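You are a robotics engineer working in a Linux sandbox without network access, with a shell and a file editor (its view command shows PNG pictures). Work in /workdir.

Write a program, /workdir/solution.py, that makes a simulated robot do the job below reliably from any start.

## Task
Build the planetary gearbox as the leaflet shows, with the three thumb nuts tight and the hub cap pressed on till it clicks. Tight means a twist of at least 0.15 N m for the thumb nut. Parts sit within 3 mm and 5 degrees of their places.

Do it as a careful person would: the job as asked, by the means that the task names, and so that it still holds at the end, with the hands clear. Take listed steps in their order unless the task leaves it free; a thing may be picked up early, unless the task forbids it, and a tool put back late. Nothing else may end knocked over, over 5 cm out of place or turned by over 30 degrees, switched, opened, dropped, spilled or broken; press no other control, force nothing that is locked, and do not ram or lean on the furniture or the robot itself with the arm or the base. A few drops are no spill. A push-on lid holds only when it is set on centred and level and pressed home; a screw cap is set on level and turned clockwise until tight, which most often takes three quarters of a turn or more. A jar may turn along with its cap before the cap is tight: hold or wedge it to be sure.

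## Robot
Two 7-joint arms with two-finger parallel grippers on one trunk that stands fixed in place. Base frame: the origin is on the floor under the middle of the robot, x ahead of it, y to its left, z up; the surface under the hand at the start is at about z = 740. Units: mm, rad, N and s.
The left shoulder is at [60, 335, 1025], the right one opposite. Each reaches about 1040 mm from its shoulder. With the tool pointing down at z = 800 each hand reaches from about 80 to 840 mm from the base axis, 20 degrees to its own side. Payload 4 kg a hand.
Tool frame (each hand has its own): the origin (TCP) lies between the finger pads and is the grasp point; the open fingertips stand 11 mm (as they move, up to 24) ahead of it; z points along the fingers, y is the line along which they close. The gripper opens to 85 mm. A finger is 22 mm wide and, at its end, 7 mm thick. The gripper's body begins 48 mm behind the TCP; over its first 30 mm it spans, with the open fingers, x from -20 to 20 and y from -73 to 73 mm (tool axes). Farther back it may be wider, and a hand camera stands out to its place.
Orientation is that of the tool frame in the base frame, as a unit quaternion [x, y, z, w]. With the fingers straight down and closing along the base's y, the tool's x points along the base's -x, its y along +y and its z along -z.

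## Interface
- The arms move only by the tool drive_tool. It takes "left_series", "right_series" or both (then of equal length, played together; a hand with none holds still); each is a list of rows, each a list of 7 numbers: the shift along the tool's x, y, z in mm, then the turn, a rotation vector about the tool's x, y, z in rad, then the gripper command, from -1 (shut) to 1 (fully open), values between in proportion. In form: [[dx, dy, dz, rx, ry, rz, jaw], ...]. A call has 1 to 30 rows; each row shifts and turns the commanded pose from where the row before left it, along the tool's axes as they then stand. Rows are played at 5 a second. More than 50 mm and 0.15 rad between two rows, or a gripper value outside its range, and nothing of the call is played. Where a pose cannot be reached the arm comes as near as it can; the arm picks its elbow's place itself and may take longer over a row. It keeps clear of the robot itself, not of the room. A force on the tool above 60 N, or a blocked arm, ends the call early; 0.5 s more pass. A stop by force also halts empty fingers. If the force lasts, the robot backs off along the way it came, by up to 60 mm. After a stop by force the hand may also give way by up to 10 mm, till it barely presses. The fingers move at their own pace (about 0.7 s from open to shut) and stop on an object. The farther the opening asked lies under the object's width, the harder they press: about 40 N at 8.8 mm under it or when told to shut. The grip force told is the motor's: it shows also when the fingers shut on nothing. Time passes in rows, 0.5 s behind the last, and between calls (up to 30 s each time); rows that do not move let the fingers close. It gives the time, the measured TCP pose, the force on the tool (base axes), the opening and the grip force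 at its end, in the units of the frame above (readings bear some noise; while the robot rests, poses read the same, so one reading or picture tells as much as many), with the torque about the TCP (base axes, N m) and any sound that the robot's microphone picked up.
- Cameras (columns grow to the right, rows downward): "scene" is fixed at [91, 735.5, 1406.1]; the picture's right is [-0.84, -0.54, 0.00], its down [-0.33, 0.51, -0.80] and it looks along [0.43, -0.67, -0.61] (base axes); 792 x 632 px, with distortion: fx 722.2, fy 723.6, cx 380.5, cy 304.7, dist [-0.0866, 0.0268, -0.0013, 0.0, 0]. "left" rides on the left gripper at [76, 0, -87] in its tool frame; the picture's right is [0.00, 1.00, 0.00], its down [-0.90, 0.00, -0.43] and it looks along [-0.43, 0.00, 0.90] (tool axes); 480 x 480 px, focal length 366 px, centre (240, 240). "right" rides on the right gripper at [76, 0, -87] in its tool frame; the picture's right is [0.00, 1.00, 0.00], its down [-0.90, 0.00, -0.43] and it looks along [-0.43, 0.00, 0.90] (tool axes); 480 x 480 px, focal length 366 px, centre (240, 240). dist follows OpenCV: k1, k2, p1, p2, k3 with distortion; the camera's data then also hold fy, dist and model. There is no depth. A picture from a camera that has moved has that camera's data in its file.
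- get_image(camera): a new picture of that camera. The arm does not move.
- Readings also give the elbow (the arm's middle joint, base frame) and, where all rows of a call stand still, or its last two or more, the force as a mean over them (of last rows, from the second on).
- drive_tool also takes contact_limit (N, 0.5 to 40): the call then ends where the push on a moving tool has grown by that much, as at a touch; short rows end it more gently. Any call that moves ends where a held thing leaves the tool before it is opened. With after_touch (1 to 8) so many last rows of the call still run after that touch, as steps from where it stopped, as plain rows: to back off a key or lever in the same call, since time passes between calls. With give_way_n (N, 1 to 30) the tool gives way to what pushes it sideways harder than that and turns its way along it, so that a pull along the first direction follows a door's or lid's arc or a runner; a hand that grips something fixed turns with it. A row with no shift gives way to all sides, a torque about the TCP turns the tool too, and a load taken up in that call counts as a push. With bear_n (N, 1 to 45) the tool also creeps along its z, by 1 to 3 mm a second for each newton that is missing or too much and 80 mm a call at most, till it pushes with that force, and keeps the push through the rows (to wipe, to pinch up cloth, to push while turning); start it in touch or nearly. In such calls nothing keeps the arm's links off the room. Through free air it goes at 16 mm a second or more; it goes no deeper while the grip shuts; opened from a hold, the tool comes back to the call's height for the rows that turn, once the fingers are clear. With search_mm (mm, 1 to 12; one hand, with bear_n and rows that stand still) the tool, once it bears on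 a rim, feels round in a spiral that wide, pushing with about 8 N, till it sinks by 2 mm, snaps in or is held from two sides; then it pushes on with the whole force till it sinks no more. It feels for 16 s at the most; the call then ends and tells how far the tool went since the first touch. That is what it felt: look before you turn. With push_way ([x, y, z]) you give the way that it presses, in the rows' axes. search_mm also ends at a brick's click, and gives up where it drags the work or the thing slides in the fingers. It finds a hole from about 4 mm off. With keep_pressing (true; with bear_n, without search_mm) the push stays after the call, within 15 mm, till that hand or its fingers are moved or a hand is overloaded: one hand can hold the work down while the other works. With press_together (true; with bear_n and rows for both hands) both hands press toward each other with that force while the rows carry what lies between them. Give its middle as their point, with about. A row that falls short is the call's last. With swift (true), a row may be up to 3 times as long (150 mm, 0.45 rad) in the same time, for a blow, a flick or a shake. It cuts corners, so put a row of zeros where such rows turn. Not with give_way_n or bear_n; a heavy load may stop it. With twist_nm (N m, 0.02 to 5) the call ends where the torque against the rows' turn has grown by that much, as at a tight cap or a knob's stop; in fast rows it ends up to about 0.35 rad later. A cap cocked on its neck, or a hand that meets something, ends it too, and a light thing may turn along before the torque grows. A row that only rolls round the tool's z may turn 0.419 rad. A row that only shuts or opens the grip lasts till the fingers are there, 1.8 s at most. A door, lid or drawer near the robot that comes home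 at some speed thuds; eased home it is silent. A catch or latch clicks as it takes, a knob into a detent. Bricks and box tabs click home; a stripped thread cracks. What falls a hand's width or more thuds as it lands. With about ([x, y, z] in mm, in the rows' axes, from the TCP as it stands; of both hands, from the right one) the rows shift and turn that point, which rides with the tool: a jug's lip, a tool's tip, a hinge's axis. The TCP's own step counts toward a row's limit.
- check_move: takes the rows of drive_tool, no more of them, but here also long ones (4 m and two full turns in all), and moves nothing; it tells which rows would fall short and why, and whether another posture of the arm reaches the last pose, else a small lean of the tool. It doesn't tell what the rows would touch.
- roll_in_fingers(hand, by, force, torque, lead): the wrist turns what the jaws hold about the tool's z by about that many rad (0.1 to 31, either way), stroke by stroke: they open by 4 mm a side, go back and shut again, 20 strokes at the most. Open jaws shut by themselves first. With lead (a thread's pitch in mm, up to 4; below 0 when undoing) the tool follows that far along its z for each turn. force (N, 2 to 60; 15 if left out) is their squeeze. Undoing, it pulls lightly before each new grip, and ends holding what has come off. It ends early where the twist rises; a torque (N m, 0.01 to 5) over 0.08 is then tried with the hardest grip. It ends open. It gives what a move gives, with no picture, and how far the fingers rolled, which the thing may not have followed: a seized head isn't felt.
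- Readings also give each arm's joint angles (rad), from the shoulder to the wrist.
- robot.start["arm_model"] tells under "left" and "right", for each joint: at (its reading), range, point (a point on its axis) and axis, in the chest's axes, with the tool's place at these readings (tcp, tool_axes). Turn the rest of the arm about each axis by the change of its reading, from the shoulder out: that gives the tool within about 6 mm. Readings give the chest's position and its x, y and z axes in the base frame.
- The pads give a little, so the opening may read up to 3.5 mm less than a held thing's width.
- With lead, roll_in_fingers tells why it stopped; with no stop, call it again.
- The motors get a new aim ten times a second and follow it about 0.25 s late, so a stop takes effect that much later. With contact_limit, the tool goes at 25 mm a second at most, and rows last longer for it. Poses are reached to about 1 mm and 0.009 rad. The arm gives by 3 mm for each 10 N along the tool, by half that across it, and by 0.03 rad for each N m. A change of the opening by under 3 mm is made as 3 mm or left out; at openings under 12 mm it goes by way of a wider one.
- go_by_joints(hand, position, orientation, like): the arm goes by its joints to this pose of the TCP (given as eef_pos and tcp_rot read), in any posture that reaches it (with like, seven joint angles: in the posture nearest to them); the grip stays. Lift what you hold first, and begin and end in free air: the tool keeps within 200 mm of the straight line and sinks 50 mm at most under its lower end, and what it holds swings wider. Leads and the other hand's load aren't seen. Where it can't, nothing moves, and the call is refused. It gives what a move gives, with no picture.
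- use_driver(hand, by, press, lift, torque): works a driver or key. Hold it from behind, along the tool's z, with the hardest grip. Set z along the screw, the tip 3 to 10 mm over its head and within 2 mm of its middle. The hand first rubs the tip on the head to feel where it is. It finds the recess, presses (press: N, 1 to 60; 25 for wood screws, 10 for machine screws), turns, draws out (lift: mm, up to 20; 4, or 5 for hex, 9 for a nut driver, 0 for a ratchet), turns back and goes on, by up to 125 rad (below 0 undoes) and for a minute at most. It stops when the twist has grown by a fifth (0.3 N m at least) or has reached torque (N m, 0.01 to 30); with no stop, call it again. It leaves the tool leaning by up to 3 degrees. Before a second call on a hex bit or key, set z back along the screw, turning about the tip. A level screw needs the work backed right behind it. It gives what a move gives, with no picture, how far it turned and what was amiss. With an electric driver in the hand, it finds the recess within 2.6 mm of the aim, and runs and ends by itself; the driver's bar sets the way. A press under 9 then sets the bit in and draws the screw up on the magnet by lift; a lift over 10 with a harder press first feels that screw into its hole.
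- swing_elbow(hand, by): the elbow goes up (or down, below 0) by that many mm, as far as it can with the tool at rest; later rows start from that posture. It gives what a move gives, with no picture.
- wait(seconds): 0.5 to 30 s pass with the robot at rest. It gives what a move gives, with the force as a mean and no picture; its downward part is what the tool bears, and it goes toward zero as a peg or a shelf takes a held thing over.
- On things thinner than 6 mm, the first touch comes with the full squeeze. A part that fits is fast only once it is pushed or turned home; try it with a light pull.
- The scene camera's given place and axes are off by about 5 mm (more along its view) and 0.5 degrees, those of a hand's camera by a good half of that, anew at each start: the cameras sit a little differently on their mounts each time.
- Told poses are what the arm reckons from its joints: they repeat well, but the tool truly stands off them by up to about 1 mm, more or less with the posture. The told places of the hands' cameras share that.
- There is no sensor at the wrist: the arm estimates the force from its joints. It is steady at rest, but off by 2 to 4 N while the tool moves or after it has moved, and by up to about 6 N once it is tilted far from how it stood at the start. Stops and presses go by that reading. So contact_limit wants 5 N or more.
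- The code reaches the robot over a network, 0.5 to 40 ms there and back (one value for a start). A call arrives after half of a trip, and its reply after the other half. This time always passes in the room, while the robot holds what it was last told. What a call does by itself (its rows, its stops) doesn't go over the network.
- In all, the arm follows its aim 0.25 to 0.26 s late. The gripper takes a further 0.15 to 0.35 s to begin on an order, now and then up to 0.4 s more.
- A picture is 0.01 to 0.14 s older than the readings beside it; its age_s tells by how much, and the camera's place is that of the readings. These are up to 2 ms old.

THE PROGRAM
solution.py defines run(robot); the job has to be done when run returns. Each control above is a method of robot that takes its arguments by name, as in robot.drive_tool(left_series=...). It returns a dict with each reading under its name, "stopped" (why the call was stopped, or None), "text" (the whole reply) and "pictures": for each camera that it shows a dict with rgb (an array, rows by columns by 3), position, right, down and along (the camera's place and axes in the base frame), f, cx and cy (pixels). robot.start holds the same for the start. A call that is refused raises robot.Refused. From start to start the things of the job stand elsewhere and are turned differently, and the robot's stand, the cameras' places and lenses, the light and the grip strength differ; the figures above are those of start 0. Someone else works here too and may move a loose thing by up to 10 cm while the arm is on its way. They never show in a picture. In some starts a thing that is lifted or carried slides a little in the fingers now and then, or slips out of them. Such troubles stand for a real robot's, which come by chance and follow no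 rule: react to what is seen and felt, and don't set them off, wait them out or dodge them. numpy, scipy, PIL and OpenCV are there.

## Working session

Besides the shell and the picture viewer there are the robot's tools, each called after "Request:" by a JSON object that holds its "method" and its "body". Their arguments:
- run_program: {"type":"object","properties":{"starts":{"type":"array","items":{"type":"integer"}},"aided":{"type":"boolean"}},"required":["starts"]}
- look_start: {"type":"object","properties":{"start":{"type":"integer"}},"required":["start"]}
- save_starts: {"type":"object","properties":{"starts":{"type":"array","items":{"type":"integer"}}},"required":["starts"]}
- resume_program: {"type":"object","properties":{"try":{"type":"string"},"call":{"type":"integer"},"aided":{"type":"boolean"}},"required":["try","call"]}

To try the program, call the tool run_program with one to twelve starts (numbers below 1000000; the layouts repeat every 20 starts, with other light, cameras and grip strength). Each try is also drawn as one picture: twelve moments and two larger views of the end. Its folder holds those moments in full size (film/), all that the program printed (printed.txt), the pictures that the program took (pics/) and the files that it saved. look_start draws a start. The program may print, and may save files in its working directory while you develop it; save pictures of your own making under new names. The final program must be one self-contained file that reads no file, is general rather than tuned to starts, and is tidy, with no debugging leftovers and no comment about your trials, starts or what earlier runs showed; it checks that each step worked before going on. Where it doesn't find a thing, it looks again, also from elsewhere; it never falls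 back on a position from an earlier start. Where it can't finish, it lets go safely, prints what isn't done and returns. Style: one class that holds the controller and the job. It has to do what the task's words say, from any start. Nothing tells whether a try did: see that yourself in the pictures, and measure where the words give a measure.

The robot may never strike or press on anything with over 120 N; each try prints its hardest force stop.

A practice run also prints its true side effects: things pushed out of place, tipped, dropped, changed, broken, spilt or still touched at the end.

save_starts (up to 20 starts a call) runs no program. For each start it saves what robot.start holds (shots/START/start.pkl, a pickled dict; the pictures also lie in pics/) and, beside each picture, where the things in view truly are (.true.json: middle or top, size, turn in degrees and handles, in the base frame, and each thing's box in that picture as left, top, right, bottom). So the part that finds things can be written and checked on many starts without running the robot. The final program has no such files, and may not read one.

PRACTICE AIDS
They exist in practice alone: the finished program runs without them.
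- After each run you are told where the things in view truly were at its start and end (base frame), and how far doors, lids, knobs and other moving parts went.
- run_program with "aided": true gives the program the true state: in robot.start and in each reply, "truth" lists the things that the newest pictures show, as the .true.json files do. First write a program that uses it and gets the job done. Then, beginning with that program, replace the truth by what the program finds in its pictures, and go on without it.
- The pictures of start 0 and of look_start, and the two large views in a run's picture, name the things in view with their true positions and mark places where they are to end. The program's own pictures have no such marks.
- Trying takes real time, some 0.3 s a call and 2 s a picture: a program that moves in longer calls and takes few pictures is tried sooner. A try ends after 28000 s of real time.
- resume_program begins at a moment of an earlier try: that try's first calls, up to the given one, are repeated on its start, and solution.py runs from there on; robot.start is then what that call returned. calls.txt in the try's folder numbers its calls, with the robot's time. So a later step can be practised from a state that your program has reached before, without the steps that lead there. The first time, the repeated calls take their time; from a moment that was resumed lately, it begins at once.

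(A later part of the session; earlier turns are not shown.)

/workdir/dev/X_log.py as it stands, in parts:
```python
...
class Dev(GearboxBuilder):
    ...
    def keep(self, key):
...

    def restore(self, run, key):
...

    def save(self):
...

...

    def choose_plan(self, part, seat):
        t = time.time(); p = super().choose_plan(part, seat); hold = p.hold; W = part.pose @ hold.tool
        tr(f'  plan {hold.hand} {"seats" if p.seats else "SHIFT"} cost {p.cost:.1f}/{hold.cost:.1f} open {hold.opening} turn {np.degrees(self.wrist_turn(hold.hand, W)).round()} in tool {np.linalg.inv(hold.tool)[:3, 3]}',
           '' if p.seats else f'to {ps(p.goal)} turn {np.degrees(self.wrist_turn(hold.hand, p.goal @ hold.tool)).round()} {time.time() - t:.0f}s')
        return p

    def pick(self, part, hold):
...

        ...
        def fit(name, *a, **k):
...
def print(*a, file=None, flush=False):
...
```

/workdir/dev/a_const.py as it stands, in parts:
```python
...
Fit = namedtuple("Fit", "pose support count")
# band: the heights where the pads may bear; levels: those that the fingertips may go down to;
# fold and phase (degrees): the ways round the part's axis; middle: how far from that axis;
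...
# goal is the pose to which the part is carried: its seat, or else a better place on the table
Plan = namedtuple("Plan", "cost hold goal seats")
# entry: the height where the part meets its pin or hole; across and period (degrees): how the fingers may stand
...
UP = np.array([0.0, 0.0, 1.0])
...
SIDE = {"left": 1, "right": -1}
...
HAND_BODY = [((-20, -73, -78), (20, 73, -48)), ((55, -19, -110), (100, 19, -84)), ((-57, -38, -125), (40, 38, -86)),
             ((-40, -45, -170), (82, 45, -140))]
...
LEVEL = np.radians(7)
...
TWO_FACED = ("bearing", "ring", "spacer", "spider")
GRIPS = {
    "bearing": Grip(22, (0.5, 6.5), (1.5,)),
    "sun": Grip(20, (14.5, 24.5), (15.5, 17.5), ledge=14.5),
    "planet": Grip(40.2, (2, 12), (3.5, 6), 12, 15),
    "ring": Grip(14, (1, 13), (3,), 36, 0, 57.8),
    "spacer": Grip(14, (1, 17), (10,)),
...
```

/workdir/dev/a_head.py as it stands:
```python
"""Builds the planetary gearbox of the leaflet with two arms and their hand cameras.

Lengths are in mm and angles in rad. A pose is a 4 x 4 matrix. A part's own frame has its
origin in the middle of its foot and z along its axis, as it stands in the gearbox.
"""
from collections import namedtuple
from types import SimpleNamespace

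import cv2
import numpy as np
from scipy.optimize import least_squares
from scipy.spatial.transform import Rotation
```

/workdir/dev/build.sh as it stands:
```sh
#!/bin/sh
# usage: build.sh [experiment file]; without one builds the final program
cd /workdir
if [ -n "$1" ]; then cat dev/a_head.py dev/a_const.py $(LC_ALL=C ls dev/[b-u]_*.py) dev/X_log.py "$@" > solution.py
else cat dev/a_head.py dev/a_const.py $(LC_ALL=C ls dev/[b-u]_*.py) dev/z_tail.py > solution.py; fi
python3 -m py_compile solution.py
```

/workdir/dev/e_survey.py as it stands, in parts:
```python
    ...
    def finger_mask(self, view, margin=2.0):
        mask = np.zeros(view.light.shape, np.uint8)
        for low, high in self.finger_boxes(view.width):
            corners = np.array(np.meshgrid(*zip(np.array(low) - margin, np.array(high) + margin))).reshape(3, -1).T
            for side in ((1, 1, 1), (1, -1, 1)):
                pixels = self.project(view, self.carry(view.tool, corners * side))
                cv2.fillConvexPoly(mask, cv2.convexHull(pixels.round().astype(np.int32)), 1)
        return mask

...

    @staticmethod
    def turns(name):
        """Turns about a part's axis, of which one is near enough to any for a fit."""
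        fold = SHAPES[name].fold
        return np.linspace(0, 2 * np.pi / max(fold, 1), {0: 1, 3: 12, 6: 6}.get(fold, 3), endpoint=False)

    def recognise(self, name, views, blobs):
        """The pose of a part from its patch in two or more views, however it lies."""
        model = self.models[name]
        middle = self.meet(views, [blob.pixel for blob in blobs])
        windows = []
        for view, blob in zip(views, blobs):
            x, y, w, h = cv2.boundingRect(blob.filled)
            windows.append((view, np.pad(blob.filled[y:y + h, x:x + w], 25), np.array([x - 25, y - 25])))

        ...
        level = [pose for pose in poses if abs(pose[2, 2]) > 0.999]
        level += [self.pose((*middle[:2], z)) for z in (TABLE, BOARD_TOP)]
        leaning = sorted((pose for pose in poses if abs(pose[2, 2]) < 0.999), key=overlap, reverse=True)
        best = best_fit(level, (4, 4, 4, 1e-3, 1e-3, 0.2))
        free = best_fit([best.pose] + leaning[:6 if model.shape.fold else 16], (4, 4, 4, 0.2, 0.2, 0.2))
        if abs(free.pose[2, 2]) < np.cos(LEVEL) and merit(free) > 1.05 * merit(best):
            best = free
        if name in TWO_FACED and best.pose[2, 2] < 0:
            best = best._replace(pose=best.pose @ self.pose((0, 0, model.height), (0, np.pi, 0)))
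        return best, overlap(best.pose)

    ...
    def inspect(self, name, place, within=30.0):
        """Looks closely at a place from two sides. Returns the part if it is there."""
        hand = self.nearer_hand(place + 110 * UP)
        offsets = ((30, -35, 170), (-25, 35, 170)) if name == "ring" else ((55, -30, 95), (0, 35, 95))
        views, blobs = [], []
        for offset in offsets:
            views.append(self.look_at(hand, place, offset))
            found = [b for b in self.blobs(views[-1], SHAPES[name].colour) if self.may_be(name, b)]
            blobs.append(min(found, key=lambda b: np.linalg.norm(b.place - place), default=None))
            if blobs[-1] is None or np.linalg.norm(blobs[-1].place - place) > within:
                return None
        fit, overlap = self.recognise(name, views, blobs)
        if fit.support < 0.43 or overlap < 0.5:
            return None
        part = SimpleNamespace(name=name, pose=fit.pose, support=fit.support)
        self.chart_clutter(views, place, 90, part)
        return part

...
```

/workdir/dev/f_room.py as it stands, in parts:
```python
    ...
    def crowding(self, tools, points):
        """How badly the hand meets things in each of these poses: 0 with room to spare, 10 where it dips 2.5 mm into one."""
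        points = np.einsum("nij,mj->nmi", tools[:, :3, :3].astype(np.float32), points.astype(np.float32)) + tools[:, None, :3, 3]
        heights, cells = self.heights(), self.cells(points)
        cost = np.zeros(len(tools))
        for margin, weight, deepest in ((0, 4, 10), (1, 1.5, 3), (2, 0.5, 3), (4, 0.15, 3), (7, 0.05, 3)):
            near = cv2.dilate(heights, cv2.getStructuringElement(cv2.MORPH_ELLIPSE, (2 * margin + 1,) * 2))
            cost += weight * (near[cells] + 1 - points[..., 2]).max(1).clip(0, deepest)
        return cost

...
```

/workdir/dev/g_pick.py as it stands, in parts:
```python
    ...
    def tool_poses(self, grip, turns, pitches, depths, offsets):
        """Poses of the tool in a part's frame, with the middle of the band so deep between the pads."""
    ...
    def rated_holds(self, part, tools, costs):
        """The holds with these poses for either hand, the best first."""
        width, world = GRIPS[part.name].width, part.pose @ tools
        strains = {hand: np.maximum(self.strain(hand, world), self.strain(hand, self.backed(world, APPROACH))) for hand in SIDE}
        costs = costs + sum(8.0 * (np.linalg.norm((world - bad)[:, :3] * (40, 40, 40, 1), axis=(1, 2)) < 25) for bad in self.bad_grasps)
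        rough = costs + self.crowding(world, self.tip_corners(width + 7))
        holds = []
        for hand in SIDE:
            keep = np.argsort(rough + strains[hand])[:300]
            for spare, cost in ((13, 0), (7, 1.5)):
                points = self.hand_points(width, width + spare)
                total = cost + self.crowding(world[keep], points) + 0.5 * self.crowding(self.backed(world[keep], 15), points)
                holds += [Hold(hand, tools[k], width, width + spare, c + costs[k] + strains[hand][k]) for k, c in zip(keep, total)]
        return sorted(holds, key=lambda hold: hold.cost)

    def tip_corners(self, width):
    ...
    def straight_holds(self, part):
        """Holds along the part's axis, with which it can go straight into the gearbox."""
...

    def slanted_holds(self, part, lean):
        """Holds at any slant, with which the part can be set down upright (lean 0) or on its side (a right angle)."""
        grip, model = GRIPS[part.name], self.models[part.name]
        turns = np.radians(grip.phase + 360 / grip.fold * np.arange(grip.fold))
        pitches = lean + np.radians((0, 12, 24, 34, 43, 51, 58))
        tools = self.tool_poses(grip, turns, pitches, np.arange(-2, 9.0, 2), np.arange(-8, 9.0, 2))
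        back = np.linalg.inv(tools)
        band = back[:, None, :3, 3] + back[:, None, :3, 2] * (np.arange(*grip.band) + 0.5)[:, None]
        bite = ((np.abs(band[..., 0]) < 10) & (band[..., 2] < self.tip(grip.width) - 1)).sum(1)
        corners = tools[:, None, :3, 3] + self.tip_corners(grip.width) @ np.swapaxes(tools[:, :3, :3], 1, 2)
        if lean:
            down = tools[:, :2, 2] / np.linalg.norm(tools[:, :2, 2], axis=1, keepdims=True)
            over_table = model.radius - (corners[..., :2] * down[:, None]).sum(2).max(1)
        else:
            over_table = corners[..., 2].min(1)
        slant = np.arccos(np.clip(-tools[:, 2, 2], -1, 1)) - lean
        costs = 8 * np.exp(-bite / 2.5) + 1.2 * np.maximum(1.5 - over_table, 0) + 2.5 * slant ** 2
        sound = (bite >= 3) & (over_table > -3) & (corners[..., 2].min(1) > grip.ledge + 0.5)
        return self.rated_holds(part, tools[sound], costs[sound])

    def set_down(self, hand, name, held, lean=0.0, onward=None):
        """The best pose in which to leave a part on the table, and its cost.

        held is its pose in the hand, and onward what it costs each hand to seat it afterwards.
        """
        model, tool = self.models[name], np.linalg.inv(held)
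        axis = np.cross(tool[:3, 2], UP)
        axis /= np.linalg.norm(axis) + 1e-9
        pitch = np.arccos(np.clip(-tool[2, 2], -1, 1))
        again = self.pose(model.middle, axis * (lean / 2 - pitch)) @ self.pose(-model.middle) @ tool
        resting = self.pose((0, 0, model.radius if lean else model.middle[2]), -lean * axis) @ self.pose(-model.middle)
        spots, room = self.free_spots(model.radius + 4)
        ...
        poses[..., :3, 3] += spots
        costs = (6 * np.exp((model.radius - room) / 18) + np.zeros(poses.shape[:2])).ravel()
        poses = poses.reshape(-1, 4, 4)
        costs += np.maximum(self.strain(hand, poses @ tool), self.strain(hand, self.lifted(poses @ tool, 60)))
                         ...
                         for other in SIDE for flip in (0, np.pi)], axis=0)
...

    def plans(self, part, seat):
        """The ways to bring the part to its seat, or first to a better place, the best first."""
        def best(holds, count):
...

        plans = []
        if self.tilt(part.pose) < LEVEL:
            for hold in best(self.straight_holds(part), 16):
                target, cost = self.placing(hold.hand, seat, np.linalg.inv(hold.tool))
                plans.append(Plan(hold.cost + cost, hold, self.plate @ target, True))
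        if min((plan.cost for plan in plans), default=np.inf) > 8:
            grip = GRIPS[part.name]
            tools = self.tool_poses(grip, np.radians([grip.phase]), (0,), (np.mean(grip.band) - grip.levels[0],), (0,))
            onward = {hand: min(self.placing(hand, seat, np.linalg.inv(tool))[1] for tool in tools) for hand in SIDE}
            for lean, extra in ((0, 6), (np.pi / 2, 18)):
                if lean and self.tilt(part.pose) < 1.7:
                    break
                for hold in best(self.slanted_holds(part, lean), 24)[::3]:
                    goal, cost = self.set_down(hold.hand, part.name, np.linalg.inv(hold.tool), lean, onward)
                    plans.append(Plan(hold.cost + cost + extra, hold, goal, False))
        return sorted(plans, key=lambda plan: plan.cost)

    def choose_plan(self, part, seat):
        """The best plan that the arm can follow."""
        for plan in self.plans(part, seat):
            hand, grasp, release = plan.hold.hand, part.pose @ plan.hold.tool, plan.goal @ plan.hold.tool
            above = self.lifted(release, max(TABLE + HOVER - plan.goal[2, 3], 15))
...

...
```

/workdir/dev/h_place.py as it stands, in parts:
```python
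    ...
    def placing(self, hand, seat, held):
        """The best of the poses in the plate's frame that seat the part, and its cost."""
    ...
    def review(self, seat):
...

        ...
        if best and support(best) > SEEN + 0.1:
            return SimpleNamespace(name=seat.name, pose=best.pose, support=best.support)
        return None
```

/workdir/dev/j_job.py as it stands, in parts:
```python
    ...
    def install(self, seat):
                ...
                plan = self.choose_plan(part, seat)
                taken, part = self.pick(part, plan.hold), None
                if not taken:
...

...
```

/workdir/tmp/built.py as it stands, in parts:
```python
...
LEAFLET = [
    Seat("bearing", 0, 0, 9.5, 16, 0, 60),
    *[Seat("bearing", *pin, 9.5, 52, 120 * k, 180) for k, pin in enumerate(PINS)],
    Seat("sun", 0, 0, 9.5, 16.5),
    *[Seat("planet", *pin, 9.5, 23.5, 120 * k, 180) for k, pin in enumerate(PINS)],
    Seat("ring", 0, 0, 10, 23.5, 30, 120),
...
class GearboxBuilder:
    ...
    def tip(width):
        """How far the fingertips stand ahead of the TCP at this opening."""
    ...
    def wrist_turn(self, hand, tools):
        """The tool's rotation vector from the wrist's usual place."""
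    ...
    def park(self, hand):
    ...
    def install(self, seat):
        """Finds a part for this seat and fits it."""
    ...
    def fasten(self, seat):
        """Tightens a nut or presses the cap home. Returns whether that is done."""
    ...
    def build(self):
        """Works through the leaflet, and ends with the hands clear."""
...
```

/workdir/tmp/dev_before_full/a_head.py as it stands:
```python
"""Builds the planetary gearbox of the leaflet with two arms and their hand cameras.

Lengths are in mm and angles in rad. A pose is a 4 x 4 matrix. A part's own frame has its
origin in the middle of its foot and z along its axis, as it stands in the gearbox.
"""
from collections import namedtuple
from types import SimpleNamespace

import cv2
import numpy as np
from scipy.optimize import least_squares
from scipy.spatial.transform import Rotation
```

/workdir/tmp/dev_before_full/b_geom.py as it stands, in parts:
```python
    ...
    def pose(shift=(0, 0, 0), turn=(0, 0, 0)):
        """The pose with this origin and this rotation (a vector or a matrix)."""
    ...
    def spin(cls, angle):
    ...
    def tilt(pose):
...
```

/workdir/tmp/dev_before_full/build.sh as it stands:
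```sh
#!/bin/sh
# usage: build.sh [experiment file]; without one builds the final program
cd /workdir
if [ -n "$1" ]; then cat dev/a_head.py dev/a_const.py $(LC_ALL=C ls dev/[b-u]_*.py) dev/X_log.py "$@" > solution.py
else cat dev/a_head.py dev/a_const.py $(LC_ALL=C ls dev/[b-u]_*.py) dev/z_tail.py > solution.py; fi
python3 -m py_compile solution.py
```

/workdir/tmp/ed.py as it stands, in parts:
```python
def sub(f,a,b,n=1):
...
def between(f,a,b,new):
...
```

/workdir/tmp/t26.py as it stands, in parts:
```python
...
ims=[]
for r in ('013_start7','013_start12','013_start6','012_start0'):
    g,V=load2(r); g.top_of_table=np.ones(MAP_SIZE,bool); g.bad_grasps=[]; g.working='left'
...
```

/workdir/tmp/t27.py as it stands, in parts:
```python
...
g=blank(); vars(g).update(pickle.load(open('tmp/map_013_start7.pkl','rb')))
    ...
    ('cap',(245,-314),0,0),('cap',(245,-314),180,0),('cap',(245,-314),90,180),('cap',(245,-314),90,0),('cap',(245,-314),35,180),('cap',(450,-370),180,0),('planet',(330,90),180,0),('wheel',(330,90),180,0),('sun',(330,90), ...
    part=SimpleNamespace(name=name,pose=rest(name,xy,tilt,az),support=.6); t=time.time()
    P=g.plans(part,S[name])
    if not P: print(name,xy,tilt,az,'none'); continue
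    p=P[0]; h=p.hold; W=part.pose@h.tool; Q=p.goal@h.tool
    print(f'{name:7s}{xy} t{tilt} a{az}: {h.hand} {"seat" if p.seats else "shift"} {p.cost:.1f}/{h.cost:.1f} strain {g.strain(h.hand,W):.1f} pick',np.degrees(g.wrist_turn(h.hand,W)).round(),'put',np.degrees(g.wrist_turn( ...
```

View /workdir/tmp/a.png

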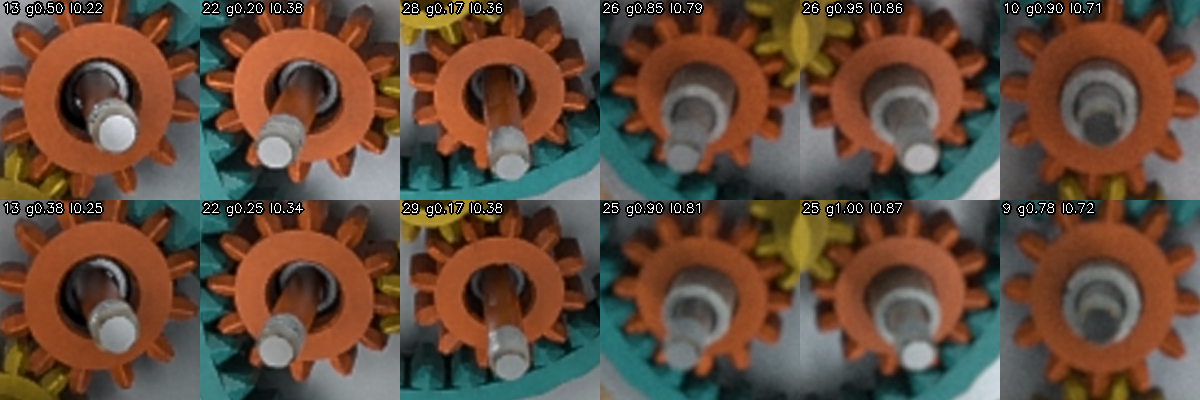

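```bash
cd /workdir; PYTHONPATH=tmp python3 - <<'E'
from ed import *
between('g_pick.py','    def slanted_holds(','    def set_down(','''    def slanted_holds(self, part, lean):
        """Holds at any slant, with which the part can be set down upright (lean 0) or on its side (a right angle)."""
        grip, model = GRIPS[part.name], self.models[part.name]
        body = np.vstack([self.corners(*box) for box in HAND_BODY]) + 6 * UP
        tools, costs = [], []
        for slant in np.radians((0, 12, 24, 34, 43, 51, 57)):
            flat = self.tool_poses(grip, (0,), (lean + slant,), np.arange(-2, 9.0), np.arange(-9, 10.0))
            back = np.linalg.inv(flat)
            band = back[:, None, :3, 3] + back[:, None, :3, 2] * (np.arange(*grip.band) + 0.5)[:, None]
            bite = ((np.abs(band[..., 0]) < 10) & (band[..., 2] < self.tip(grip.width) - 1)).sum(1)
            tips, rest = (self.carry_all(flat, points) for points in (self.tip_corners(grip.width), body))
            over_table = np.minimum(*((p[..., 0] + model.radius if lean else p[..., 2]).min(1) for p in (tips, rest)))
            cost = 8 * np.exp(-bite / 2.5) + np.maximum(1.5 - over_table, 0) + 2 * slant ** 2
            sound = (bite >= 3) & (over_table > -3) & (tips[..., 2].min(1) > grip.ledge + 0.5)
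            tools.append(flat[sound])
            costs.append(cost[sound])
        turns = np.array([self.spin(np.radians(grip.phase + 360 * k / grip.fold)) for k in range(grip.fold)])
        tools, costs = (turns[:, None] @ np.vstack(tools)).reshape(-1, 4, 4), np.tile(np.concatenate(costs), grip.fold)
        tilts = np.arccos(np.clip(-tools[:, :3, 2] @ part.pose[2, :3], -1, 1))
        return self.rated_holds(part, tools[tilts < 1.1], (costs + 2 * tilts ** 2)[tilts < 1.1])

''')
sub('b_geom.py','''    @staticmethod
    def wrap(''','''    @staticmethod
    def carry_all(poses, points):
        return points @ np.swapaxes(poses[:, :3, :3], 1, 2) + poses[:, None, :3, 3]

    @staticmethod
    def corners(low, high):
        return np.array(np.meshgrid(*zip(low, high))).reshape(3, -1).T

    @staticmethod
    def wrap(''')
sub('f_room.py','''        points = np.einsum("nij,mj->nmi", tools[:, :3, :3].astype(np.float32), points.astype(np.float32)) + tools[:, None, :3, 3]
''','''        points = self.carry_all(tools.astype(np.float32), points.astype(np.float32))
''')
sub('e_survey.py','''corners = np.array(np.meshgrid(*zip(np.array(low) - margin, np.array(high) + margin))).reshape(3, -1).T''','''corners = self.corners(np.array(low) - margin, np.array(high) + margin)''')
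sub('g_pick.py','''        costs = (6 * np.exp((model.radius - room) / 18) + np.zeros(poses.shape[:2])).ravel()
''','''        costs = np.tile(6 * np.exp((model.radius - room) / 18) + np.abs(spots[:, 1] - self.plate[1, 3]) / 250, len(poses))
''')
sub('a_const.py','"cost hold goal seats"','"cost part hold goal seats"')
between('g_pick.py','        plans = []\n','    def choose_plan(','''        plans = []
        if self.tilt(part.pose) < LEVEL:
            for hold in best(self.straight_holds(part), 16):
                target, cost = self.placing(hold.hand, seat, np.linalg.inv(hold.tool))
                plans.append(Plan(hold.cost + cost, part, hold, self.plate @ target, True))
        if min((plan.cost for plan in plans), default=np.inf) > 8:
            grip, lying = GRIPS[part.name], self.tilt(part.pose) > 1.2
            tools = self.tool_poses(grip, np.radians([grip.phase]), (0,), (np.mean(grip.band) - grip.levels[0],), (0,))
            onward = {hand: min(self.placing(hand, seat, np.linalg.inv(tool))[1] for tool in tools) for hand in SIDE}
            ways = [(part, 0, 6)] + [(part, np.pi / 2, 20)] * int(lying)
            if lying and part.name in TWO_FACED:
                ways.append((part._replace(pose=self.other_face(part.name, part.pose)), 0, 6))
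            for seen_as, lean, extra in ways:
                for hold in best(self.slanted_holds(seen_as, lean), 60)[::10]:
                    goal, cost = self.set_down(hold.hand, part.name, np.linalg.inv(hold.tool), lean, onward)
                    plans.append(Plan(hold.cost + cost + extra, seen_as, hold, goal, False))
        return sorted(plans, key=lambda plan: plan.cost)

''')
sub('g_pick.py','part.pose @ plan.hold.tool, plan.goal','plan.part.pose @ plan.hold.tool, plan.goal')
sub('g_pick.py','''        width, world = GRIPS[part.name].width, part.pose @ tools
''','''        if not len(tools):
            return []
        width, world = GRIPS[part.name].width, part.pose @ tools
''')
sub('a_const.py','''# band: the heights''','''Part = namedtuple("Part", "name pose support")
# band: the heights''')
sub('e_survey.py','SimpleNamespace(name=name, pose=fit.pose, support=fit.support)','Part(name, fit.pose, fit.support)')
sub('h_place.py','SimpleNamespace(name=seat.name, pose=best.pose, support=best.support)','Part(seat.name, best.pose, best.support)')
sub('e_survey.py','best.pose @ self.pose((0, 0, model.height), (0, np.pi, 0))','self.other_face(name, best.pose)')
sub('e_survey.py','''    def recognise(self''','''    def other_face(self, name, pose):
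        """The pose of a two-faced part with its other face taken for its foot."""
        return pose @ self.pose((0, 0, self.models[name].height), (0, np.pi, 0))

    def recognise(self''')
sub('j_job.py','self.pick(part, plan.hold)','self.pick(plan.part, plan.hold)')
sub('X_log.py','W = part.pose @ hold.tool','W = p.part.pose @ hold.tool')
sub('tmp/t27.py',"SimpleNamespace(name=name,pose=rest(name,xy,tilt,az),support=.6)","Part(name,rest(name,xy,tilt,az),.6)")
sub('tmp/t27.py',"W=part.pose@","W=p.part.pose@")
sub('tmp/t27.py',"""pick',np.degrees(g.wrist_turn(h.hand,W)).round(),'put',np.degrees(g.wrist_turn(h.hand,Q)).round(),""","""tilts {180-np.degrees(g.tilt(W)):.0f} {180-np.degrees(g.tilt(Q)):.0f} cam {np.sign(W[2,0])} in tool',np.linalg.inv(h.tool)[[0,2],3].round(),""")
sub('tmp/t26.py',",'012_start0'","")
E
python3 tmp/t26.py; python3 tmp/t27.py
```

```text
013_start7 [4, 4]
013_start12 [4, 4]
013_start6 [4, 4]
spacer (255, 342) t0 a0: left shift 8.8/1.1 strain 0.2 tilts 24 24 cam -1.0 in tool [12. 26.] [350.  60. 740.] lean 0 1.4s
spacer (250, 301) t90 a0: left shift 21.6/14.3 strain 0.2 tilts 47 43 cam -1.0 in tool [-1. 33.] [350.  80. 740.] lean 0 2.9s
spacer (250, 301) t90 a180: left shift 11.7/4.4 strain 0.2 tilts 47 43 cam -1.0 in tool [-4. 33.] [350.  80. 740.] lean 0 2.8s
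spacer (250, 301) t90 a90: left shift 29.1/21.7 strain 0.0 tilts 49 43 cam -1.0 in tool [-1. 33.] [350.  80. 740.] lean 0 2.8s
spacer (660, 430) t90 a0: left shift 28.7/21.2 strain 0.2 tilts 57 34 cam 1.0 in tool [-1. 34.] [350.  80. 740.] lean 0 2.8s
spacer (660, 430) t90 a180: left shift 16.0/8.6 strain 0.2 tilts 56 34 cam 1.0 in tool [ 0. 34.] [350.  80. 740.] lean 0 2.8s
spacer (660, 430) t90 a90: left shift 20.8/13.1 strain 0.0 tilts 39 51 cam 1.0 in tool [ 8. 32.] [350.  80. 740.] lean 0 2.9s
planet (245, 290) t23 a0: left shift 9.2/0.9 strain 0.2 tilts 23 0 cam -1.0 in tool [ 8. 24.] [630. 500. 740.] lean 0 0.8s
planet (245, 290) t23 a180: left shift 9.9/1.9 strain 0.2 tilts 21 43 cam -1.0 in tool [12. 24.] [330.  40. 740.] lean 0 0.8s
sun    (245, 290) t21 a180: left shift 9.4/2.0 strain 0.2 tilts 22 43 cam -1.0 in tool [21. 35.] [330.  60. 740.] lean 0 0.9s
sun    (245, 290) t21 a0: left shift 8.0/0.6 strain 0.0 tilts 21 0 cam 1.0 in tool [-7. 40.] [330.  60. 740.] lean 0 0.8s
nut    (245, -242) t48 a180: right shift 11.4/3.4 strain 0.4 tilts 23 51 cam -1.0 in tool [16. 29.] [ 630. -100.  740.] lean 0 1.0s
nut    (245, -242) t48 a0: right shift 9.2/1.4 strain 0.2 tilts 36 12 cam -1.0 in tool [ 4. 29.] [ 630. -100.  740.] lean 0 0.9s
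wheel  (494, -360) t75 a0: right shift 9.7/2.1 strain 0.2 tilts 32 43 cam -1.0 in tool [-25.  46.] [310.  60. 740.] lean 0 1.5s
wheel  (494, -360) t75 a180: right shift 10.9/3.2 strain 0.2 tilts 36 51 cam 1.0 in tool [26. 43.] [310.  60. 740.] lean 0 1.5s
wheel  (494, -360) t75 a90: right shift 9.5/1.9 strain 0.0 tilts 32 43 cam -1.0 in tool [-31.  45.] [310.  60. 740.] lean 0 1.5s
cap    (245, -314) t0 a0: right shift 8.9/1.2 strain 0.2 tilts 24 24 cam -1.0 in tool [12. 29.] [330.  40. 740.] lean 0 1.2s
cap    (245, -314) t180 a0: right shift 27.8/6.6 strain 0.2 tilts 33 57 cam -1.0 in tool [-3. 16.] [330.  72. 751.] lean 90 0.9s
cap    (245, -314) t90 a180: right shift 22.5/1.3 strain 0.2 tilts 24 24 cam -1.0 in tool [13. 13.] [310.  88. 751.] lean 90 1.8s
cap    (245, -314) t90 a0: right shift 13.9/6.2 strain 0.2 tilts 47 43 cam -1.0 in tool [-6. 30.] [330.  40. 740.] lean 0 1.8s
cap    (245, -314) t35 a180: right shift 11.2/3.2 strain 0.7 tilts 19 51 cam -1.0 in tool [16. 28.] [330.  40. 740.] lean 0 1.0s
cap    (450, -370) t180 a0: right shift 27.3/6.0 strain 0.9 tilts 56 34 cam 1.0 in tool [ 2. 18.] [310.  88. 751.] lean 90 0.9s
planet (330, 90) t180 a0: left shift 23.4/2.7 strain 0.0 tilts 47 43 cam 1.0 in tool [-2. 14.] [308.  93. 761.] lean 90 0.8s
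wheel  (330, 90) t180 a0: left shift 23.2/2.8 strain 0.1 tilts 47 43 cam 1.0 in tool [ 22. -10.] [304.  77. 765.] lean 90 0.9s
sun    (330, 90) t180 a0: left shift 42.6/22.2 strain 0.1 tilts 33 57 cam -1.0 in tool [-3.  1.] [316. 111. 761.] lean 90 0.8s
sun    (330, 90) t40 a0: left shift 8.5/1.2 strain 0.2 tilts 29 12 cam 1.0 in tool [13. 39.] [330.  60. 740.] lean 0 0.8s
sun    (330, 90) t130 a0: left shift 21.4/1.0 strain 0.3 tilts 16 24 cam 1.0 in tool [23. 11.] [304.  89. 761.] lean 90 0.8s
bearing(330, 90) t90 a0: left shift 16.6/9.1 strain 0.3 tilts 33 57 cam -1.0 in tool [-8. 25.] [350.  80. 740.] lean 0 2.7s
```

```bash
cd /workdir; cat > dev/R.py <<'E'


def run(robot):
    global LEAFLET
    g = Dev(robot)
    try:
        g.restore(RUN, KEY)
        g.look_round = lambda: None
        todo = LEAFLET[len(g.built):]
        g.clicked = False
        if str(KEY).startswith('f'):
            print(g.fasten(LEAFLET[len(g.built) - 1]))
        for seat in todo[:COUNT]:
            g.clicked = False
            g.install(seat)
            if seat.name in ("nut", "cap"):
                print(g.fasten(seat))
        g.park(g.working)
    except Unfinished as e:
        print(e)
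    finally:
        g.keep('end')
        g.save()
E
cat > dev/resume.sh <<'E'
#!/bin/sh
# resume.sh RUN KEY COUNT : builds the resume program, prints the call number
cd /workdir; printf "\nRUN, KEY, COUNT = '%s', %s, %s\n" "$1" "$2" "$3" > tmp/rp.py; sh dev/build.sh tmp/rp.py dev/R.py; grep "^== $(echo $2 | tr -d "'") call" runs/$1/trace.txt
E
sh dev/resume.sh 013_start12 13 5
```

```text
== 13 call 349 t427
```

View /workdir/tmp/a.png

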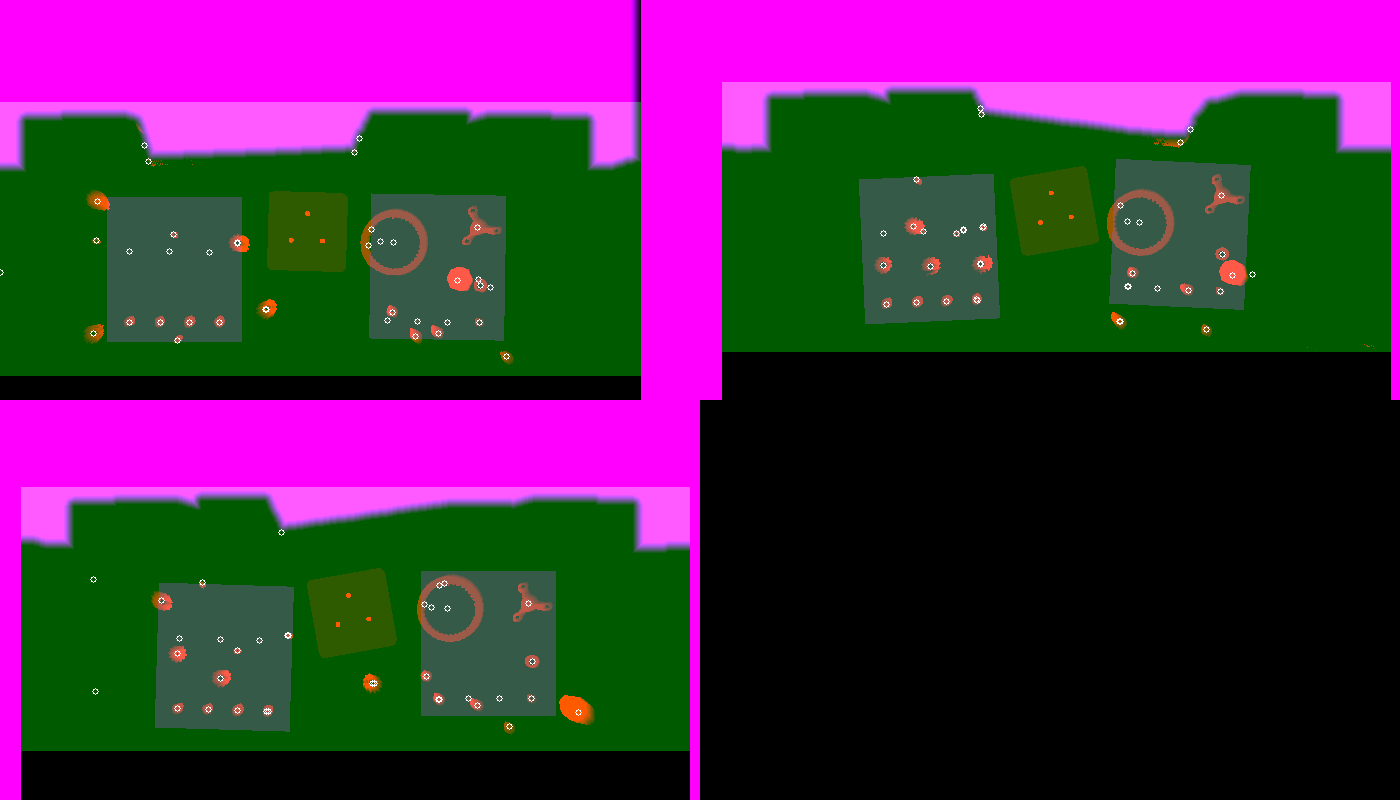

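```bash
cd /workdir && ls dev runs && wc -l dev/*.py solution.py && cat dev/build.sh dev/resume.sh
```

```text
dev:
E1.py
E2.py
E3.py
E4.py
E5.py
E6.py
E7.py
E8.py
E9.py
F.py
R.py
X_log.py
a_const.py
a_head.py
b_geom.py
base.py
build.sh
c_fit.py
d_move.py
e_survey.py
f_room.py
g_pick.py
h_place.py
i_fasten.py
j_job.py
resume.sh
vis.py
z_tail.py

runs:
002_start1
003_start0
004_start0
005_start0
006_start0
007_start1
007_start13
007_start3
007_start8
008_start4
009_start0
009_start1
009_start13
009_start17
009_start3
009_start8
010_start0
010_start6
011_start0
012_start0
013_start12
013_start6
013_start7
014_start12
015_start12
016_start12
017_start12
018_start12
019_start12
020_start12
021_start12
    13 dev/E1.py
    32 dev/E2.py
    25 dev/E3.py
    13 dev/E4.py
    27 dev/E5.py
    23 dev/E6.py
    65 dev/E7.py
    51 dev/E8.py
    40 dev/E9.py
     9 dev/F.py
    23 dev/R.py
   158 dev/X_log.py
   155 dev/a_const.py
    13 dev/a_head.py
   101 dev/b_geom.py
    36 dev/base.py
   158 dev/c_fit.py
   154 dev/d_move.py
   299 dev/e_survey.py
    99 dev/f_room.py
   176 dev/g_pick.py
   141 dev/h_place.py
   127 dev/i_fasten.py
    90 dev/j_job.py
    81 dev/vis.py
     4 dev/z_tail.py
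  1696 solution.py
  3809 total
#!/bin/sh
# usage: build.sh [experiment file]; without one builds the final program
cd /workdir
if [ -n "$1" ]; then cat dev/a_head.py dev/a_const.py $(LC_ALL=C ls dev/[b-u]_*.py) dev/X_log.py "$@" > solution.py
else cat dev/a_head.py dev/a_const.py $(LC_ALL=C ls dev/[b-u]_*.py) dev/z_tail.py > solution.py; fi
python3 -m py_compile solution.py
#!/bin/sh
# resume.sh RUN KEY COUNT : builds the resume program, prints the call number
cd /workdir; printf "\nRUN, KEY, COUNT = '%s', %s, %s\n" "$1" "$2" "$3" > tmp/rp.py; sh dev/build.sh tmp/rp.py dev/R.py; grep "^== $(echo $2 | tr -d "'") call" runs/$1/trace.txt
```

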